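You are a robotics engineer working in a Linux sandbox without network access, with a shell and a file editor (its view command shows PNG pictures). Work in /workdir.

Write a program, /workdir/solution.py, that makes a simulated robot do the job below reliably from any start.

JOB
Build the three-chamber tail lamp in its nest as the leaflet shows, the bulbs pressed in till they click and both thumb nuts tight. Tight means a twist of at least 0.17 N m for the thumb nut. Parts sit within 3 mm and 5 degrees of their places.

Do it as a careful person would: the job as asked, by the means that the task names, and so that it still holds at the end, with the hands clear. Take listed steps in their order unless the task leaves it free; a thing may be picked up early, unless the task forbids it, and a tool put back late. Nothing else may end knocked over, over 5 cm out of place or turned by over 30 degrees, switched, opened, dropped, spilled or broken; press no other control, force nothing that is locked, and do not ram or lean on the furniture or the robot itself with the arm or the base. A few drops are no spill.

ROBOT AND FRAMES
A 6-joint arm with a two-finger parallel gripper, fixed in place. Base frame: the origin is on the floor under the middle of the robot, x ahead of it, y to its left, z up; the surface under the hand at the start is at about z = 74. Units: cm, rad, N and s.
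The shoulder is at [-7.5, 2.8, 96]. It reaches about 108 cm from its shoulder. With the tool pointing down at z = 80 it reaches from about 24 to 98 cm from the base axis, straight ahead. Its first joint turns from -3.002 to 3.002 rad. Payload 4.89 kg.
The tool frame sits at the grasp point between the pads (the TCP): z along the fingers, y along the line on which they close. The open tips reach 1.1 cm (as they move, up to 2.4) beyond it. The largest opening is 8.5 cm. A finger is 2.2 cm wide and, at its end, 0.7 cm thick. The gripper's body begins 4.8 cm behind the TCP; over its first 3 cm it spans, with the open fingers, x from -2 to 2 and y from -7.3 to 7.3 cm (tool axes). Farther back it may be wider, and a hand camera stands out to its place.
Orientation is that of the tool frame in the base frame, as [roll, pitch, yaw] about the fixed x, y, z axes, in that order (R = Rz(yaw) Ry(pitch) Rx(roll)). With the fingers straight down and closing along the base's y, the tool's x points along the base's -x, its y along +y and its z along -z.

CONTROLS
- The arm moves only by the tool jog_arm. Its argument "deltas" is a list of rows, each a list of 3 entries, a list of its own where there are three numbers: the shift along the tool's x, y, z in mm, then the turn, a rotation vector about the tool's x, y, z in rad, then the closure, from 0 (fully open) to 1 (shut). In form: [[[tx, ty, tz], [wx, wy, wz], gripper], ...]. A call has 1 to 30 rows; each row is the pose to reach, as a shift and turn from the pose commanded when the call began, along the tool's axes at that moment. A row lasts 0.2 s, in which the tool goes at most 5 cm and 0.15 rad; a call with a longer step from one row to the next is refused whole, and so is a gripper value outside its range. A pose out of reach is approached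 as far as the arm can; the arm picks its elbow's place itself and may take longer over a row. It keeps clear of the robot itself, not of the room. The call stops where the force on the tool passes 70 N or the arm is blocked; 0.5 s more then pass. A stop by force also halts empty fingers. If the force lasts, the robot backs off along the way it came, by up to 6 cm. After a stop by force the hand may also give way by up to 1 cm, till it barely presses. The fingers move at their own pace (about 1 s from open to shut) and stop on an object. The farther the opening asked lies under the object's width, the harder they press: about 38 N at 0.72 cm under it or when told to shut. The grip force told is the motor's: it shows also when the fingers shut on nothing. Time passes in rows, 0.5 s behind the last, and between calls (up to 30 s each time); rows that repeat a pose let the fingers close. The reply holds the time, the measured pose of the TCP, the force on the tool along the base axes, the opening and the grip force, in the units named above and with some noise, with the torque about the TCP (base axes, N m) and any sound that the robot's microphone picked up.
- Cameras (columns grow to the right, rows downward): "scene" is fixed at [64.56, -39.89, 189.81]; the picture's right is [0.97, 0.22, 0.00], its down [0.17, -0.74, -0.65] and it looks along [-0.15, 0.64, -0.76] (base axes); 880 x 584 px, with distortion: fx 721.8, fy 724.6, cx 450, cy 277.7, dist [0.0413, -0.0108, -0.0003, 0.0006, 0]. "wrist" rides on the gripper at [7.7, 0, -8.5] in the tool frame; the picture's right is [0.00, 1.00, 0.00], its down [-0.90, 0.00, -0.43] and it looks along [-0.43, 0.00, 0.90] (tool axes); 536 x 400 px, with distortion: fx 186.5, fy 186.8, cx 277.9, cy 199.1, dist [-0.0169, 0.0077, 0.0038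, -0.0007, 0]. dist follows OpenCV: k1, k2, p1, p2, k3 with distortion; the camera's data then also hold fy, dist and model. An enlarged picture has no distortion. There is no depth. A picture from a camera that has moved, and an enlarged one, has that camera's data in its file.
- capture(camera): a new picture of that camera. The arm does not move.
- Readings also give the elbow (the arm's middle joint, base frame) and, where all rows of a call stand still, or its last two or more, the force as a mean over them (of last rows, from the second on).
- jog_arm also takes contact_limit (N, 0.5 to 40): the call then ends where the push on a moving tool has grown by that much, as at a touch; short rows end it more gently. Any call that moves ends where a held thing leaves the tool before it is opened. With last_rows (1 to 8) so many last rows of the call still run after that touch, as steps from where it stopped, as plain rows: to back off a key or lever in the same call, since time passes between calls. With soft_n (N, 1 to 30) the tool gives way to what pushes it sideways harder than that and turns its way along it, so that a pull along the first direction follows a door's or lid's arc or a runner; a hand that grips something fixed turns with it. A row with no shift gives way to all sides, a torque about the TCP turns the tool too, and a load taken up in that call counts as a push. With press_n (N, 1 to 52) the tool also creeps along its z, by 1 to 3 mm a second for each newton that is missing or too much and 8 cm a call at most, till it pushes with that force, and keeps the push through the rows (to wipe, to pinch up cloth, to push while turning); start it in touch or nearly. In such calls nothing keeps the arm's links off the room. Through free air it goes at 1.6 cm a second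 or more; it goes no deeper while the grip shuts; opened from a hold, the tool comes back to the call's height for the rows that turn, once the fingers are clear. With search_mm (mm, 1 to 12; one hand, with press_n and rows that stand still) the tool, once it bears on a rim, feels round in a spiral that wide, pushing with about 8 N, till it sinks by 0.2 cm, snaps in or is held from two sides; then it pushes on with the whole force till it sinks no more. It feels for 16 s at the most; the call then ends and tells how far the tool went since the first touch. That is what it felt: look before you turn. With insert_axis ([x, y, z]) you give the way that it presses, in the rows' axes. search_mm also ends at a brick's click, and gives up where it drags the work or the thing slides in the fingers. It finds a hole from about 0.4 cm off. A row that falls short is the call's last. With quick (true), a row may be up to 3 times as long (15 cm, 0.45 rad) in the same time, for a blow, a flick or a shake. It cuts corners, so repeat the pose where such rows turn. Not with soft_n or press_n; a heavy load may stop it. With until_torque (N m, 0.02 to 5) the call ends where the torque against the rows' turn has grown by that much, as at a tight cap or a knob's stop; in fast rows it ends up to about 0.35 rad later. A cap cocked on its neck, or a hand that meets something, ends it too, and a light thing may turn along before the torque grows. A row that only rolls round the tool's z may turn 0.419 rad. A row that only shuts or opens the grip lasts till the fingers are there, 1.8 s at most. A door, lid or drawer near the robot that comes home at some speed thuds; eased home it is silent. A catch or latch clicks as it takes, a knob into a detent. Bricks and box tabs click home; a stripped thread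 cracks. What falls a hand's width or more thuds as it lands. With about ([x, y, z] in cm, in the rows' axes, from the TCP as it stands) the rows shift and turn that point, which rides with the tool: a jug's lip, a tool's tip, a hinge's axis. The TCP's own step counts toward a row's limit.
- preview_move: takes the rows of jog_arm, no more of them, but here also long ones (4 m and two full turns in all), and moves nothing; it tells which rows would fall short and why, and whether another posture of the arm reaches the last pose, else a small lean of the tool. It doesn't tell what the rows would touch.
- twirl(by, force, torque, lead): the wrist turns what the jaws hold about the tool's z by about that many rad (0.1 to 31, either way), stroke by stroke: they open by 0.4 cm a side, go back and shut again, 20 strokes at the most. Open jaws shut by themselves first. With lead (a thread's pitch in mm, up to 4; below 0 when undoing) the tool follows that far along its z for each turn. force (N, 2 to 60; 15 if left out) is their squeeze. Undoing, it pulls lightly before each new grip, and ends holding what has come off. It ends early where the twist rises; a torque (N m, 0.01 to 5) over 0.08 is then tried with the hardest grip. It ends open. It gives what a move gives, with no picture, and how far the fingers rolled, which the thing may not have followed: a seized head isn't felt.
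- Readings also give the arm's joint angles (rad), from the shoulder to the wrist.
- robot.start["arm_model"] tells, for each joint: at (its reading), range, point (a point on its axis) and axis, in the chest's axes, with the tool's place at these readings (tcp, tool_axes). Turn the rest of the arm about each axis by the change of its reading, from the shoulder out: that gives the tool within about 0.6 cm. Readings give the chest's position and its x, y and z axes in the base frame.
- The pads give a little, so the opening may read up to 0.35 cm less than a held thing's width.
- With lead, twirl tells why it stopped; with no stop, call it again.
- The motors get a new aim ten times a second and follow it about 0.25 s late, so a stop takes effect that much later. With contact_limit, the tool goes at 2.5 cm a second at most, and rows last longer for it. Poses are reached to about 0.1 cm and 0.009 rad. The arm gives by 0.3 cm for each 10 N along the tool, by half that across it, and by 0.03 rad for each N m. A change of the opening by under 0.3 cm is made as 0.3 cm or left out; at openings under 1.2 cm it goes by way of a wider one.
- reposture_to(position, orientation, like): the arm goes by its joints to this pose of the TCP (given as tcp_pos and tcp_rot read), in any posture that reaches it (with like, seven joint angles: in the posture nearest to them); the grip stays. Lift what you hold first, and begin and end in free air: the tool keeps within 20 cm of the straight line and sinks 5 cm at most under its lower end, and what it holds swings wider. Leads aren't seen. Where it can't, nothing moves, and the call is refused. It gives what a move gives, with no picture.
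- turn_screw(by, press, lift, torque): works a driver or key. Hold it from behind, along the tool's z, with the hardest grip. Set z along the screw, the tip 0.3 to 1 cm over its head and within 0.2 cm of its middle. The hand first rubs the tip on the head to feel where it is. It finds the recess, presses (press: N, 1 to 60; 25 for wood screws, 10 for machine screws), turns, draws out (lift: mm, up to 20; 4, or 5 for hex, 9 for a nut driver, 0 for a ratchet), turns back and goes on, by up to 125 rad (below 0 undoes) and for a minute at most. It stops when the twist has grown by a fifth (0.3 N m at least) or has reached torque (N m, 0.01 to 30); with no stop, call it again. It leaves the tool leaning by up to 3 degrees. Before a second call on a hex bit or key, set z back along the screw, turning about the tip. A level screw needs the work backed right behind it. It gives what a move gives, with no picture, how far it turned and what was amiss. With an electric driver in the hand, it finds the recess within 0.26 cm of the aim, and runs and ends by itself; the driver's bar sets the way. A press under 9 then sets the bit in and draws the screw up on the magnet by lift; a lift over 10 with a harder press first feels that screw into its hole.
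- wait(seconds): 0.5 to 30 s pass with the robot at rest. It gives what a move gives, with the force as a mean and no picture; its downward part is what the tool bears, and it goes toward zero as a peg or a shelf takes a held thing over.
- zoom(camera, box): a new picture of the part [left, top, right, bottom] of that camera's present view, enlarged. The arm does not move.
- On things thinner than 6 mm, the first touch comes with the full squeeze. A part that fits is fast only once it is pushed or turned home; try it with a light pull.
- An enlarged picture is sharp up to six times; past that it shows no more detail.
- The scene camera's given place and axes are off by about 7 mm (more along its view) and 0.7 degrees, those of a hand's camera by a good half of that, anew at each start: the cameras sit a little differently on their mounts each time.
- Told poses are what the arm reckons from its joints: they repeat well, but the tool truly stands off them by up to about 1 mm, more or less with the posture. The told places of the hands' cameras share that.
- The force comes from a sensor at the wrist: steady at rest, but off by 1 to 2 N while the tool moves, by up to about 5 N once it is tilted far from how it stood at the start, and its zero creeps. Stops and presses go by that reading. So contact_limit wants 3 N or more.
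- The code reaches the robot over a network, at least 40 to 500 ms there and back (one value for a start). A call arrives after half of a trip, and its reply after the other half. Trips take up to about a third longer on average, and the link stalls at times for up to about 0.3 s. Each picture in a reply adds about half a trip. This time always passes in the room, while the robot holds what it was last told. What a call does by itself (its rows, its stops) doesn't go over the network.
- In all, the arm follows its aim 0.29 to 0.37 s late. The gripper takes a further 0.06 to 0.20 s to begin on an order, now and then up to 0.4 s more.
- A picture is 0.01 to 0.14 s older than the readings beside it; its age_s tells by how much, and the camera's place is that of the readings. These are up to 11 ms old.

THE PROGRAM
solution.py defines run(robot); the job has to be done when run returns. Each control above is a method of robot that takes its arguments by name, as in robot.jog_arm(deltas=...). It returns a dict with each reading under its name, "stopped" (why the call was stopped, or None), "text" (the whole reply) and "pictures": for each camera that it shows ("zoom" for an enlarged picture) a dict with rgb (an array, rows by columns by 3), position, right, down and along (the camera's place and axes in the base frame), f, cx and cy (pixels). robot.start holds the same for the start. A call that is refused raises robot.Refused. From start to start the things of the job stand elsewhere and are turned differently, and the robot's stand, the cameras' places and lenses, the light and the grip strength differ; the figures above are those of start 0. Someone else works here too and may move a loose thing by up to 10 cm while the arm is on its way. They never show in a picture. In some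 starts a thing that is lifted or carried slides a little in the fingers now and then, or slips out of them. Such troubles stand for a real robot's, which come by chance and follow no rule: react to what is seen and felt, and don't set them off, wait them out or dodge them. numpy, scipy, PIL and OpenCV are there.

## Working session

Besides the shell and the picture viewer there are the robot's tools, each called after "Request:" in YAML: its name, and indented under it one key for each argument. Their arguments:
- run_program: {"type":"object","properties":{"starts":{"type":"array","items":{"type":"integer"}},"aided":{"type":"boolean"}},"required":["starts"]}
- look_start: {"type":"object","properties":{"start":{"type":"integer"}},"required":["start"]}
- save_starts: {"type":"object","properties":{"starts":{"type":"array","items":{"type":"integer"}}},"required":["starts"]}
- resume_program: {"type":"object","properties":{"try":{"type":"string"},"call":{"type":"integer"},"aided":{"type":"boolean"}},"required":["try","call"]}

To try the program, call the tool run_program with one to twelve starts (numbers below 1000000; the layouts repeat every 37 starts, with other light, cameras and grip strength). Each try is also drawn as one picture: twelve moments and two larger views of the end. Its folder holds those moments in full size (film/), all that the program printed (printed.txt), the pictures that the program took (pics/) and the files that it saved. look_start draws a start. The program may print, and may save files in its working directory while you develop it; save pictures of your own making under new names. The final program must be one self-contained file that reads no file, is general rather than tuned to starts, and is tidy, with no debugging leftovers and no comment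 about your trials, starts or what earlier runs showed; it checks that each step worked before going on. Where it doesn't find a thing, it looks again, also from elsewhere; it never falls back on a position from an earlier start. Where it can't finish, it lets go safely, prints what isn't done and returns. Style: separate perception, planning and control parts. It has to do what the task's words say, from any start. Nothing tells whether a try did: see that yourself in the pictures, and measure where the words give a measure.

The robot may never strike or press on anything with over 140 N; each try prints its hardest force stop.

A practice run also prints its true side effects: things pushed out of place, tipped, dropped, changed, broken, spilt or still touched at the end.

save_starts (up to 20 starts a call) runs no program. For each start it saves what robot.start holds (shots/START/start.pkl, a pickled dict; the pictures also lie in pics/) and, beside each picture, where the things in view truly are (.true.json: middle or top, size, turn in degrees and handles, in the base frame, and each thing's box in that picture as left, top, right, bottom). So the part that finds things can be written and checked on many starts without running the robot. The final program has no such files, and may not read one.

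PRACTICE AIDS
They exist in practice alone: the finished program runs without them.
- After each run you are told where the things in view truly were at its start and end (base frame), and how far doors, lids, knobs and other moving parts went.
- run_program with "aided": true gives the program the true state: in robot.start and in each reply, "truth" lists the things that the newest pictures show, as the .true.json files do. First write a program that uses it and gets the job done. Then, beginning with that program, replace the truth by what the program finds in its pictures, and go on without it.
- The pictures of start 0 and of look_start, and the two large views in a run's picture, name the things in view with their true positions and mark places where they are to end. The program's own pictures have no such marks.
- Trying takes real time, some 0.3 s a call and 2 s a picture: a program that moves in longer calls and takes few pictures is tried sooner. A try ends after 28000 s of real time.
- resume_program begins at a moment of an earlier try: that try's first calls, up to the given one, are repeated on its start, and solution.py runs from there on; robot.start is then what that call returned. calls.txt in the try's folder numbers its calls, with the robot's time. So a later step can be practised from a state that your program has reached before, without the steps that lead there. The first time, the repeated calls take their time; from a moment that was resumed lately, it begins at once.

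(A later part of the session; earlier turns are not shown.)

```bash
cd /workdir && cat src/b_see.py src/c_find.py
```

```text
# ======================================================================================
# Perception: views and edge fitting
# ======================================================================================

class View:
    """An undistorted picture with the camera's pose; mount corrects the told pose."""

    def __init__(self, picture, mount=None):
        self.rgb = np.ascontiguousarray(picture["rgb"][..., :3])
        self.focal = np.array([picture["f"], picture.get("fy") or picture["f"]], float)
        self.centre = np.array([picture["cx"], picture["cy"]], float) - 0.5
        if picture.get("dist") is not None:
            matrix = np.eye(3)
            matrix[(0, 1), (0, 1)], matrix[:2, 2] = self.focal, self.centre
            self.rgb = cv2.undistort(self.rgb, matrix, np.array(picture["dist"], float))
        self.size = np.array(self.rgb.shape[1::-1])
        axes = np.c_[picture["right"], picture["down"], picture["along"]]
        self.told = make_pose(picture["position"], Rotation.from_matrix(axes).as_matrix())
        self.pose = self.told if mount is None else self.told @ mount
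        self.smooth = cv2.GaussianBlur(self.rgb.astype(np.float32), (0, 0), 0.8)
        self.blockers = []
        self.tool = None

    @property
    def eye(self):
        return self.pose[:3, 3]

    def local(self, points):
        return (points - self.eye) @ self.pose[:3, :3]

    def project(self, points):
        local = self.local(points)
        return local[..., :2] / np.maximum(local[..., 2:], 0.1) * self.focal + self.centre

    def shows(self, points, border=2.0):
        pixels = self.project(points)
        inside = ((pixels >= border) & (pixels <= self.size - 1 - border)).all(-1)
        return inside & (self.local(points)[..., 2] > 1)

    def on_level(self, pixels, z):
        """Where the rays through these pixels meet the level plane at height z."""
        slopes = (np.asarray(pixels, float) - self.centre) / self.focal
        rays = np.concatenate([slopes, np.ones(slopes.shape[:-1] + (1,))], -1) @ self.pose[:3, :3].T
        return self.eye + rays * ((z - self.eye[2]) / np.minimum(rays[..., 2:], -1e-3))

    def sample(self, image, points):
        pixels = self.project(points).astype(np.float32)
        return cv2.remap(image, pixels[..., 0], pixels[..., 1], cv2.INTER_LINEAR)

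    def cover(self, solids):
        """The mask of the pixels that these solids cover."""
        mask = np.zeros(self.rgb.shape[:2], np.uint8)
        for solid in solids:
            corners = solid.corners[self.local(solid.corners)[:, 2] > 0.3]
            if len(corners) > 2:
                pixels = np.clip(self.project(corners), -2e4, 2e4).round().astype(np.int32)
                cv2.fillConvexPoly(mask, cv2.convexHull(pixels), 1)
        return mask > 0


def outline(view, solid, spacing):
    """Points and tangents along the outline of a convex solid, about spacing cm apart."""
    if view.local(solid.corners)[:, 2].min() < 0.3:
        return np.zeros((0, 6))
    order = cv2.convexHull(view.project(solid.corners).astype(np.float32), returnPoints=False)[:, 0]
    corners = solid.corners[order]
    sides = np.roll(corners, -1, 0) - corners
    lengths = np.linalg.norm(np.cross(sides, unit(corners - view.eye)), axis=1) + 1e-9
    ends = np.cumsum(lengths)
    marks = np.arange(0.5, max(12, int(ends[-1] / spacing))) / max(12, int(ends[-1] / spacing)) * ends[-1]
    index = np.searchsorted(ends, marks)
    share = 1 - (ends[index] - marks) / lengths[index]
    return np.c_[corners[index] + sides[index] * share[:, None], unit(sides[index])]


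def visible_edges(view, shape, pose):
    """The model's edges that the view should show: points and tangents in the base frame."""
    solids = [solid.at(pose) for solid in shape.solids]
    bulk = solids if shape.bulk is shape.solids else [solid.at(pose) for solid in shape.bulk]
    samples = [outline(view, solid, np.clip(solid.radius / 14, 0.07, 0.6)) for solid in solids]
    samples = np.vstack(samples)
    for solid in bulk:
        samples = samples[~solid.hides(view.eye, samples[:, :3], -0.02)]
    points, tangents = carry(pose, shape.edges[:, :3]), shape.edges[:, 3:6] @ pose[:3, :3].T
    facing = ((view.eye - points) * np.cross(tangents, pose[:3, 2])).sum(1)
    keep = facing * shape.edges[:, 6] <= 0
    for solid in bulk:
        keep &= ~solid.hides(view.eye, points, -0.02) | (shape.edges[:, 6] != 0)
    samples = np.vstack([samples, np.c_[points, tangents][keep]])
    samples = samples[view.shows(samples[:, :3], 4)]
    for solid in view.blockers:
        samples = samples[~solid.hides(view.eye, samples[:, :3], 0.06)]
    return samples[:, :3], samples[:, 3:]


class EdgeScan:
    """The picture's contrast across each of the model's edges, within reach cm of them."""

    def __init__(self, view, shape, pose, reach):
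        self.view = view
        points, tangents = visible_edges(view, shape, pose)
        self.count = len(points)
        if not self.count:
            return
        self.model_points = carry(inverse(pose), points)
        self.pixels = view.project(points)
        along = unit(view.project(points + 0.01 * tangents) - self.pixels)
        self.normals = np.c_[along[:, 1], -along[:, 0]]
        self.scale = view.focal[0] / np.median(view.local(points)[:, 2])
        self.noise = np.hypot(0.5, 0.008 * self.scale)
        span = int(max(reach * self.scale, 3 * self.noise) + 2)
        steps = np.arange(-span, span + 1)
        grid = (self.pixels[:, None] + self.normals[:, None] * steps[:, None]).astype(np.float32)
        profile = sum(cv2.remap(view.smooth, *np.moveaxis(grid + np.float32(k * along[:, None]), 2, 0),
                                cv2.INTER_LINEAR, borderMode=cv2.BORDER_REPLICATE) for k in (-1.5, 0, 1.5)) / 3
        contrast = np.linalg.norm(profile[:, 2:] - profile[:, :-2], axis=2) / (profile[:, 1:-1].mean(2) + 40)
        before, here, after = contrast[:, :-2], contrast[:, 1:-1], contrast[:, 2:]
        self.offsets = steps[2:-2] + np.clip(0.5 * (before - after) / (before - 2 * here + after - 1e-9), -0.5, 0.5)
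        strength = np.maximum(here - 0.03, 0)
        self.strength = np.where((here >= before) & (here > after), strength / (strength + 0.1), 0)

    def displacement(self, pose):
        return ((self.view.project(carry(pose, self.model_points)) - self.pixels) * self.normals).sum(1)

    def agreement(self, displacement, width):
        gap = self.offsets - displacement[:, None]
        return self.strength * np.exp(-0.5 * (gap / width) ** 2)

    def support(self, pose):
        """For each edge sample, from 0 to 1, how well the picture bears it out."""
        return np.minimum(self.agreement(self.displacement(pose), 1.5 * self.noise).max(1) / 0.4, 1)

    def equations(self, pose, width):
        """Weighted rows for a step of the part (6 columns) and of the camera's mount (6 more)."""
        displacement = self.displacement(pose)
        agreement = self.agreement(displacement, max(width * self.scale, 1.2 * self.noise))
        best = agreement.argmax(1)[:, None]
        weight = np.take_along_axis(agreement, best, 1)[:, 0]
        gap = np.take_along_axis(self.offsets, best, 1)[:, 0] - displacement
        points = carry(pose, self.model_points)
        local = self.view.local(points)
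        slope = np.c_[self.normals, -(self.normals * local[:, :2]).sum(1) / local[:, 2]]
        slope *= self.view.focal[0] / local[:, 2:]
        in_base = slope @ self.view.pose[:3, :3].T
        rows = np.c_[in_base, np.cross(points - pose[:3, 3], in_base), -slope, -np.cross(local, slope)]
        weight = np.sqrt(weight * min(1, 60 / self.count)) / np.hypot(self.noise, 0.3 * width * self.scale)
        return rows * weight[:, None], gap * weight


def edge_support(shape, views, pose):
    scans = [scan for scan in (EdgeScan(view, shape, pose, 0.0) for view in views) if scan.count]
    marks = np.concatenate([scan.support(pose) for scan in scans] + [np.zeros(0)])
    return float(marks.sum() / max(len(marks), 25))


def best_shift(shape, views, pose, axes, reach):
    """The shift along two axes, within reach, under which the most edges match."""
    step = max(reach / 10, 0.04)
    shifts = np.array(list(itertools.product(np.arange(-reach, reach + 1e-6, step), repeat=2)))
    total = -0.02 * (shifts ** 2).sum(1) / reach ** 2
    scans = [scan for scan in (EdgeScan(view, shape, pose, 1.5 * reach) for view in views) if scan.count]
    for scan in scans:
        rates = np.array([scan.displacement(shifted(pose, 0.1 * axis)) * 10 for axis in axes])
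        blurred = ndimage.gaussian_filter1d(scan.strength, max(0.6 * step * scan.scale, 1), axis=1)
        blurred = np.minimum(blurred / (np.percentile(blurred.max(1), 60) + 1e-6), 1)
        index = np.clip(np.round(shifts @ rates) + blurred.shape[1] // 2, 0, blurred.shape[1] - 1).astype(int)
        total += blurred[np.arange(scan.count), index].sum(1) / sum(each.count for each in scans)
    return shifted(pose, shifts[total.argmax()] @ np.array(axes))


def fit_pose(shape, views, guess, spread, axes=None, reach=0.3, start=None, mount_spread=None):
    """Moves a model till its edges lie on the picture's.

    spread says how far the pose may be from the guess (three shifts and three turns, along axes).
    With mount_spread the views' common mount is fitted too. Returns the pose and its support.
    """
    axes = np.eye(3) if axes is None else axes
    prior = np.zeros((12, 12))
    prior[:3, :3] = prior[3:6, 3:6] = axes.T
    prior[6:, 6:] = np.eye(6)
    prior /= np.r_[spread, np.full(6, 1e-6) if mount_spread is None else mount_spread][:, None]
    pose = guess if start is None else start
    widths = [width for width in reach * 0.5 ** np.arange(1, 7) if width > 0.015] + [0.0]
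    for width in widths:
        scans = [scan for scan in (EdgeScan(view, shape, pose, 3 * width) for view in views) if scan.count]
        for _ in range(3 if scans else 0):
            mount = inverse(views[0].told) @ views[0].pose
            drift = np.r_[pose[:3, 3] - guess[:3, 3], turn_vector(pose[:3, :3] @ guess[:3, :3].T),
                          np.zeros(6) if mount_spread is None else np.r_[mount[:3, 3], turn_vector(mount[:3, :3])]]
            rows, gaps = zip(*[scan.equations(pose, width) for scan in scans], (prior, -prior @ drift))
            step = np.linalg.lstsq(np.vstack(rows), np.concatenate(gaps), rcond=None)[0]
            pose = make_pose(pose[:3, 3] + step[:3], turn(step[3:6]) @ pose[:3, :3])
            if mount_spread is not None:
                for view in views:
                    view.pose = view.told @ mount @ make_pose(step[6:9], turn(step[9:]))
    return pose, edge_support(shape, views, pose)


def calibrate_mount(views, rough):
    """The hand camera's true seat and the nest's pose, from views of the bare nest taken all round."""
    shape = SHAPES["bare nest"]
    anchors = box_corners((-8, 8), (-4, 4), (2,))
    sightings = []
    for view in views:
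        start = best_shift(shape, [view], rough, np.eye(3)[:2], 1.5)
        pose, support = fit_pose(shape, [view], start, (1, 1, 0.6, 0.015, 0.015, 0.05), reach=0.5)
        dbg("   calib view", brief(pose), round(support, 2))  #DEV
        if support > 0.5:
            sightings.append((view.told, view.local(carry(pose, anchors))))

    def unpack(x):
        return make_pose(x[:3], turn(x[3:6])), make_pose(rough[:3, 3] + x[6:9], rot_z(x[9]) @ rough[:3, :3])

    def misfit(x):
        mount, nest = unpack(x)
        gaps = [(carry(told @ mount, seen) - carry(nest, anchors)).ravel() for told, seen in sightings]
        return np.concatenate(gaps + [0.1 * x[:3], 10 * x[3:6], 0.01 * x[6:]])

    mount, nest = unpack(least_squares(misfit, np.zeros(10), loss="soft_l1", f_scale=0.1).x)
    for view in views:
        view.pose = view.told @ mount
    nest, support = fit_pose(shape, views, nest, (1, 1, 1, 1e-4, 1e-4, 0.05), reach=0.25,
                             mount_spread=(0.4, 0.4, 0.4, 0.008, 0.008, 0.008))
    return inverse(views[0].told) @ views[0].pose, nest, support


# ======================================================================================
# Perception: finding things on the bench
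# ======================================================================================

class Tints:
    """Soft colour classes of an image, judged against the green mat in it."""

    def __init__(self, image, valid=True):
        red, green, blue = np.moveaxis(np.asarray(image, np.float32), -1, 0)
        greenness = (green - red) / (green + red + 12)
        likely = (greenness > 0.09) & (blue < 1.2 * green) & (blue > 0.65 * green) & valid
        known = likely.sum() > 50
        self.mat_greenness = float(np.median(greenness[likely])) if known else 0.25
        self.light = (red + green + blue) / (np.median((red + green + blue)[likely]) if known else 200)
        self.blue = ramp(blue / (green + 4), 1.2, 1.45) * ramp(blue / (red + 4), 1.3, 1.7)
        self.mat = ramp(greenness / self.mat_greenness, 0.3, 0.6) * (1 - self.blue)
        warm = ramp((red - blue) / (red + blue + 12), 0.17, 0.32)
        hue = (green - blue) / np.maximum(red - blue, 1)
        self.red = warm * (1 - ramp(hue, 0.12, 0.26))
        self.yellow = warm * ramp(hue, 0.58, 0.7)
        self.orange = warm - self.red - self.yellow
        self.grey = np.clip(1 - self.mat - self.blue - warm, 0, 1)
        self.dark = self.grey * (1 - ramp(self.light, 0.9, 1.4))
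        self.pale = self.grey - self.dark
        self.white = self.grey * ramp(self.light, 1.2, 1.7)


def ramp(value, low, high):
    return np.clip((value - low) / (high - low), 0, 1)


class Overhead:
    """Views warped onto a level rectangle; each cell comes from the view that sees it most steeply."""

    def __init__(self, views, frame, halves, cell, hidden=()):
        self.views, self.frame, self.cell = views, frame, cell
        x, y = np.meshgrid(*[np.arange(-int(half / cell), int(half / cell) + 1) * cell for half in halves])
        self.points = carry(frame, np.dstack([x, y, 0 * x]))
        self.pixels = [view.project(self.points).astype(np.float32) for view in views]
        merits = [np.zeros(x.shape)]
        for view, pixels in zip(views, self.pixels):
            covered = cv2.dilate(np.uint8(view.cover([*view.blockers, *hidden])), np.ones((5, 5)))
            free = view.shows(self.points) & (cv2.remap(covered, pixels, None, cv2.INTER_NEAREST) == 0)
            merits.append(free * unit(view.eye - self.points)[..., 2])
        self.owner = np.argmax(merits, 0) - 1
        self.valid = self.owner >= 0
        self.image = self.gather([view.smooth for view in views])
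        self.tints = Tints(self.image, self.valid)

    def gather(self, images):
        chart = np.zeros(self.valid.shape + images[0].shape[2:], np.float32)
        for index, (image, pixels) in enumerate(zip(images, self.pixels)):
            own = self.owner == index
            chart[own] = cv2.remap(np.float32(image), pixels, None, cv2.INTER_LINEAR)[own]
        return chart

    def cover(self, solids, margin=0.0):
        """The cells in which these solids show."""
        return self.grown(self.gather([view.cover(solids) for view in self.views]) > 0.5, margin)

    def grown(self, mask, margin):
        return cv2.distanceTransform(np.uint8(~mask), cv2.DIST_L2, 3) <= margin / self.cell

    def read(self, layer, points):
        """A layer's values straight under or over the points."""
        cells = (carry(inverse(self.frame), points) - carry(inverse(self.frame), self.points[0, 0])) / self.cell
        return ndimage.map_coordinates(np.float32(layer), np.moveaxis(cells[..., 1::-1], -1, 0), order=1)

    def bench(self):
        """The cells within the outline of the mat."""
        mat = cv2.morphologyEx(np.uint8((self.tints.mat > 0.7) & self.valid), cv2.MORPH_OPEN, np.ones((7, 7)))
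        if mat.any():
            cv2.fillConvexPoly(mat, cv2.convexHull(cv2.findNonZero(mat)), 1)
        return self.valid & ~self.grown(mat == 0, 0.5)

    def matches(self, layer, stencil, least):
        """Slides and turns a stencil over a layer; gives the poses at which it scores best, best first."""
        steps = np.arange(-int(stencil.half / self.cell), int(stencil.half / self.cell) + 1) * self.cell
        x, y = np.meshgrid(steps, steps)
        angles = np.arange(0, max(stencil.period, 1e-3), 0.9 / stencil.half)
        scores = np.array([cv2.filter2D(np.float32(layer), -1,
                                        stencil.weights(x * np.cos(a) + y * np.sin(a), y * np.cos(a) - x * np.sin(a)),
                                        borderType=cv2.BORDER_CONSTANT) for a in angles])
        best = scores.max(0)
        found = []
        while best.max() > least and len(found) < 4:
            cell = np.unravel_index(best.argmax(), best.shape)
            axes = self.frame[:3, :3] @ rot_z(angles[scores[:, cell[0], cell[1]].argmax()])
            found.append((float(best[cell]), make_pose(self.points[cell], axes)))
            offsets = np.abs((self.points - self.points[cell]) @ axes)
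            best[(offsets[..., 0] < 0.8 * stencil.length) & (offsets[..., 1] < 0.8 * stencil.width)] = 0
        return found


@dataclass
class Stencil:
    """How a part shows from above: a rounded bar of one tint, with a hole over each chamber if hole > 0."""
    kind: str
    colour: str
    tint: str
    length: float
    width: float
    corner: float = 0.3
    hole: float = 0.0
    lift: float = 0.0

    @property
    def half(self):
        return np.hypot(self.length, self.width) / 2 + 1

    @property
    def period(self):
        return 0.0 if self.length == self.width else np.pi

    def weights(self, x, y):
        beyond = np.abs([x, y]) - np.reshape([self.length, self.width], (2, 1, 1)) / 2 + self.corner
        outside = np.linalg.norm(np.maximum(beyond, 0), axis=0) + np.minimum(beyond.max(0), 0) - self.corner
        in_hole = np.max([self.hole - np.hypot(x - middle, y) for middle in CHAMBERS.values()], 0)
        body = (outside < -0.15) & ((in_hole < -0.15) | (self.hole == 0))
        gaps = [mask for mask in ((outside > 0.35) & (outside < 1.0), in_hole > 0.2) if mask.any()]
        return np.float32(body / body.sum() - sum(mask / mask.sum() for mask in gaps) / len(gaps))


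# From large to small: each group is sought in what the groups before it leave unexplained.
STENCILS = [
    [Stencil("gasket", "", "grey", 26, 5.6, hole=1.97, lift=REST_HEIGHT),
     Stencil("bezel", "", "grey", 26, 5.6, hole=2.33, lift=REST_HEIGHT),
     Stencil("reflector", "", "pale", 16.4, 4.4, hole=1.5), Stencil("rack", "", "white", 15, 4)],
    [Stencil("lens", colour, colour, 4.9, 4.9, 2.45) for colour in CHAMBERS],
    [Stencil("nut", "", "dark", 2.4, 2.4, 1.2), Stencil("bulb", "orange", "orange", 2.3, 2.0, 0.9),
     Stencil("bulb", "clear", "pale", 2.9, 2.0, 0.9)],
]


def best_views(views, point, count=2):
    """The views that show the point most steeply."""
    showing = [view for view in views if view.shows(point, 12) and not any(
        solid.hides(view.eye, point[None])[0] for solid in view.blockers)]
    return sorted(showing, key=lambda view: -unit(view.eye - point)[2])[:count]


def fit_level(kind, views, guess, reach):
    """The pose and support of a part that lies level near the guess."""
    shape = SHAPES[kind]
    start = best_shift(shape, views, guess, np.eye(3)[:2], reach) if reach > 0.45 else None
    return fit_pose(shape, views, guess, (1, 1, 0.02, 0.002, 0.002, 0.1), reach=min(reach, 0.5), start=start)


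def silhouette_matches(thing, view, guesses, hidden):
    """The guesses, each slid to where its silhouette covers the most that is not mat; best first."""
    chart = Overhead([view], make_pose(guesses[0][:3, 3]), (thing.shape.radius + 2.5,) * 2, 0.1, hidden)
    tints = chart.tints
    stuff = (1 - 2 * tints.mat) * chart.valid
    tinted = (tints.orange - tints.grey) * chart.valid * (thing.colour == "orange")
    near = np.linalg.norm(chart.points - chart.frame[:3, 3], axis=2) < 1.6
    found = []
    for guess in guesses:
        solids = [solid.at(guess) for solid in thing.shape.solids]
        score = sum(cv2.filter2D(np.float32(layer), -1, np.float32(chart.cover(part)), borderType=cv2.BORDER_CONSTANT)
                    for layer, part in ((stuff, solids), (0.5 * tinted, solids[-1:]))) * near
        cell = np.unravel_index(score.argmax(), score.shape)
        found.append((score[cell], shifted(guess, chart.points[cell] - chart.frame[:3, 3])))
    return [pose for _, pose in sorted(found, key=lambda each: -each[0])]


def fit_lying_bulb(bulb, views, table_z, hidden, thorough):
    """The pose and support of a bulb on its side; thorough also finds its roll, and its slope if it leans."""
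    place = (*bulb.position[:2], table_z + 0.97)
    guesses = [make_pose(place, rot_z(angle) @ rot_y(np.pi / 2 + 0.05) @ rot_z(0.4))
               for angle in np.arange(0, 2 * np.pi, np.pi / 12)]
    matches = silhouette_matches(bulb, views[0], guesses, hidden)
    reversed_match = next(pose for pose in matches if pose[:3, 2] @ matches[0][:3, 2] < 0)
    starts = [pose @ spun(rot_z(roll)) for pose in (matches[0], reversed_match)
              for roll in np.arange(4 if thorough else 1) * np.pi / 4]
    spread = (0.5, 0.5, 0.2, 0.3, 0.2, 0.3) if thorough else (0.5, 0.5, 0.03, 0.3, 0.03, 0.3)
    fits = [fit_pose(bulb.shape, views, start, spread, rot_z(heading(start[:3, 2])), 0.35) for start in starts]
    return max(fits, key=lambda fit: fit[1])


def fit_sighting(stencil, pose, views, table_z, hidden):
    """The part as fitted where its stencil matched."""
    thing = Thing(stencil.kind, pose, stencil.colour)
    if stencil.kind == "bulb":
        fits = [fit_lying_bulb(thing, views, table_z, hidden, False)]
    else:
        fits = [fit_level(stencil.kind, views, make_pose((*pose[:2, 3], table_z + lift), pose[:3, :3]), 0.8)
                for lift in {stencil.lift, 0.0}]
    thing.pose, thing.support = max(fits, key=lambda fit: fit[1])
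    return thing


def still_there(thing, views):
    """Whether the views bear out that the part lies where it did."""
    if not views:
        return True
    pose, support = fit_pose(thing.shape, views, thing.pose, (0.15, 0.15, 0.03, 0.01, 0.01, 0.03), reach=0.25)
    dbg("    check", thing.name, round(support, 2), round(flat_distance(pose[:3, 3], thing.position), 2))  #DEV
    return support > 0.5 and flat_distance(pose[:3, 3], thing.position) < 0.4


def find_things(chart, table_z, known=()):
    """The parts that the chart shows on the bench besides the known ones, and solids for whatever else is there."""
    free = chart.bench() & ~chart.cover([solid for thing in known for solid in thing.bulk()], 0.3)
    things = []
    for group in STENCILS:
        sightings = []
        hidden = [solid for thing in (*known, *things) for solid in thing.bulk()]
        for stencil in group:
            tint = getattr(chart.tints, stencil.tint) * free
            if tint.sum() * chart.cell ** 2 < 0.25 * stencil.length * stencil.width:
                continue
            for score, pose in chart.matches(np.where(chart.valid, tint, 0.25), stencil, 0.42):
                views = best_views(chart.views, pose[:3, 3])
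                if views:
                    thing = fit_sighting(stencil, pose, views, table_z, hidden)
                    dbg("    sighting", thing.name, brief(thing.pose), round(score, 2), round(thing.support, 2))  #DEV
                    sightings.append((score + thing.support, thing))
        for merit, thing in sorted(sightings, key=lambda each: -each[0]):
            area = chart.cover(thing.bulk())
            if merit > 1.2 and thing.support > 0.45 and (area & free).sum() > 0.6 * area.sum():
                things.append(thing)
                free &= ~chart.grown(area, 0.3)
    return things, find_clutter(chart, free, table_z)


def find_clutter(chart, free, table_z):
    """Prisms over the patches that are not mat: the rests, the bin, or a part in an odd position."""
    stuff = cv2.morphologyEx(np.uint8(free & (chart.tints.mat < 0.3)), cv2.MORPH_OPEN, np.ones((3, 3)))
    depth = cv2.distanceTransform(stuff, cv2.DIST_L2, 3) * chart.cell
    labels, count = ndimage.label(stuff)
    solids = []
    for label in range(1, count + 1):
        patch = labels == label
        if patch.sum() * chart.cell ** 2 > 0.4:
            height = np.clip(2 * depth[patch].max() + 0.3, REST_HEIGHT, 8)
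            if height < 4.8 and (chart.tints.yellow + chart.tints.blue)[patch].mean() > 0.5:
                height = REST_HEIGHT
            rim = chart.points[patch][:, :2]
            solids.append(Solid([(x, y, table_z + z) for x, y in rim[ConvexHull(rim).vertices] for z in (0, height)]))
    return solids


def find_nest(view, around, half):
    """The nest's rough pose, from its orange, red and white sockets in a row on black; None if unseen."""
    top = TABLE_Z + NEST_THICKNESS + SOCKET_TOP - 0.3
    chart = Overhead([view], make_pose((around[0], around[1], top)), (half, half), 0.25)
    tints = chart.tints

    def spots(layer):
        smooth = cv2.GaussianBlur(layer * chart.valid, (0, 0), 2)
        return chart.points[(smooth > 0.35) & (smooth == ndimage.maximum_filter(smooth, 9))]

    def share(layer, pose, offsets):
        return chart.read(layer * chart.valid, view.on_level(view.project(carry(pose, offsets)), top)).mean()

    best = (0.62, None)
    for red, orange in itertools.product(spots(tints.red), spots(tints.orange)):
        if abs(flat_distance(red, orange) - 6) < 0.9:
            pose = make_pose(red, rot_z(heading(red - orange)))
            housing = [(x, y, -0.3) for x in (-9.5, -4, -2, 2, 4, 9.5) for y in (-1.5, 0, 1.5)]
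            score = min(share(tints.grey, pose, housing), share(tints.white, pose, ring(0.55, 0, 6, 8)) + 0.4,
                        share(1 - tints.white, pose, housing) + 0.25,
                        share(tints.mat, pose, [(x, y, -3) for x in range(-16, 17, 2) for y in (-7.5, 7.5)]) + 0.3)
            best = max(best, (score, pose), key=lambda each: each[0])
    return None if best[1] is None else shifted(best[1], UP * (TABLE_Z + NEST_THICKNESS - top))


def find_leaflet(views, nest, guess=None):
    """The leaflet's pose on the bench beyond the nest, from its white margin against the mat; None if unseen."""
    tints = [Tints(view.smooth) for view in views]
    free = [np.float32(~view.cover(view.blockers)) for view in views]
    slope = unit(np.array([0, 14.7, 26.7]))
    rim = np.array([(x, 0, 0, 1) for x in range(-20, 21, 2)]
                   + [(x, up, -np.sign(x), 0) for x in (-21, 21) for up in range(1, 11)], float)
    best, spans, count = np.array([0.0, 22.0, 0.0]), np.array([20.0, 14.0, 0.5]), 21
    if guess is not None:
        guess = inverse(nest) @ guess
        best, spans, count = np.r_[guess[:2, 3], heading(guess[:3, 0])], spans / 4, 11
    for band in (1.2, 0.6, 0.3):
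        steps = np.array(list(itertools.product(np.linspace(-1, 1, count), repeat=3)))
        trials = best + steps * spans
        score = -0.004 * (steps ** 2).sum(1)
        for side, tint in ((band, "grey"), (-band, "mat")):
            probes = (rim[:, :1] + side * rim[:, 2:3]) * (1, 0, 0) + (rim[:, 1:2] + side * rim[:, 3:]) * slope
            points = probes @ turn(trials[:, 2:] * UP).transpose(0, 2, 1)
            points = carry(nest, points + np.c_[trials[:, :2], np.full(len(trials), -NEST_THICKNESS)][:, None])
            seen = [view.sample(mask, points) * view.shows(points) for view, mask in zip(views, free)]
            votes = [view.sample(2 * getattr(each, tint) - 1, points) for view, each in zip(views, tints)]
            score = score + ((np.array(votes) * seen).sum(0) / np.maximum(sum(seen), 1)).mean(1) / 2
        best, spans = trials[score.argmax()], spans / 3
    dbg("   leaflet score", score.max(), best)  #DEV
    return nest @ make_pose((best[0], best[1], -NEST_THICKNESS), rot_z(best[2])) if score.max() > 0.3 else None


def fit_held(thing, view, leeway):
    """The pose and support of a part between the pads, and whether it has slid or swung in their plane.

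    One view says little of depth, so the depth in the fingers is kept unless the part has plainly moved.
    """
    shape, guess, axes = thing.shape, thing.pose, view.tool[:3, :3]
    steady = fit_pose(shape, [view], guess, (0.1, 0.05, 0.01, 0.004, 0.005, 0.02), axes, 0.25)
    spread = (0.2, 0.05, 0.2, 0.01, 0.1, 0.02)
    fits = [fit_pose(shape, [view], guess, spread, axes, 0.25)]
    if fits[0][1] < 0.7:
        pads = view.tool @ make_pose((0, 0, 1.5))
        for angle in np.linspace(-0.45, 0.45, 11):
            start = best_shift(shape, [view], pads @ spun(rot_y(angle)) @ inverse(pads) @ guess, axes.T[::2], 0.9)
            fits.append(fit_pose(shape, [view], start, spread, axes, 0.25))
    loose = max(fits, key=lambda fit: fit[1])
    for name, (pose, support) in (("steady", steady), ("loose", loose)):  #DEV
        dbg("   held", name, round(support, 2), axes.T @ (pose - guess)[:3, 3], axes.T @ turn_vector(pose[:3, :3] @ guess[:3, :3].T))  #DEV
    slid = loose[1] > steady[1] + 0.1 or abs((steady[0] - guess)[:3, 3] @ axes[:, 0]) > leeway
    return (*(loose if slid else steady), slid)
```

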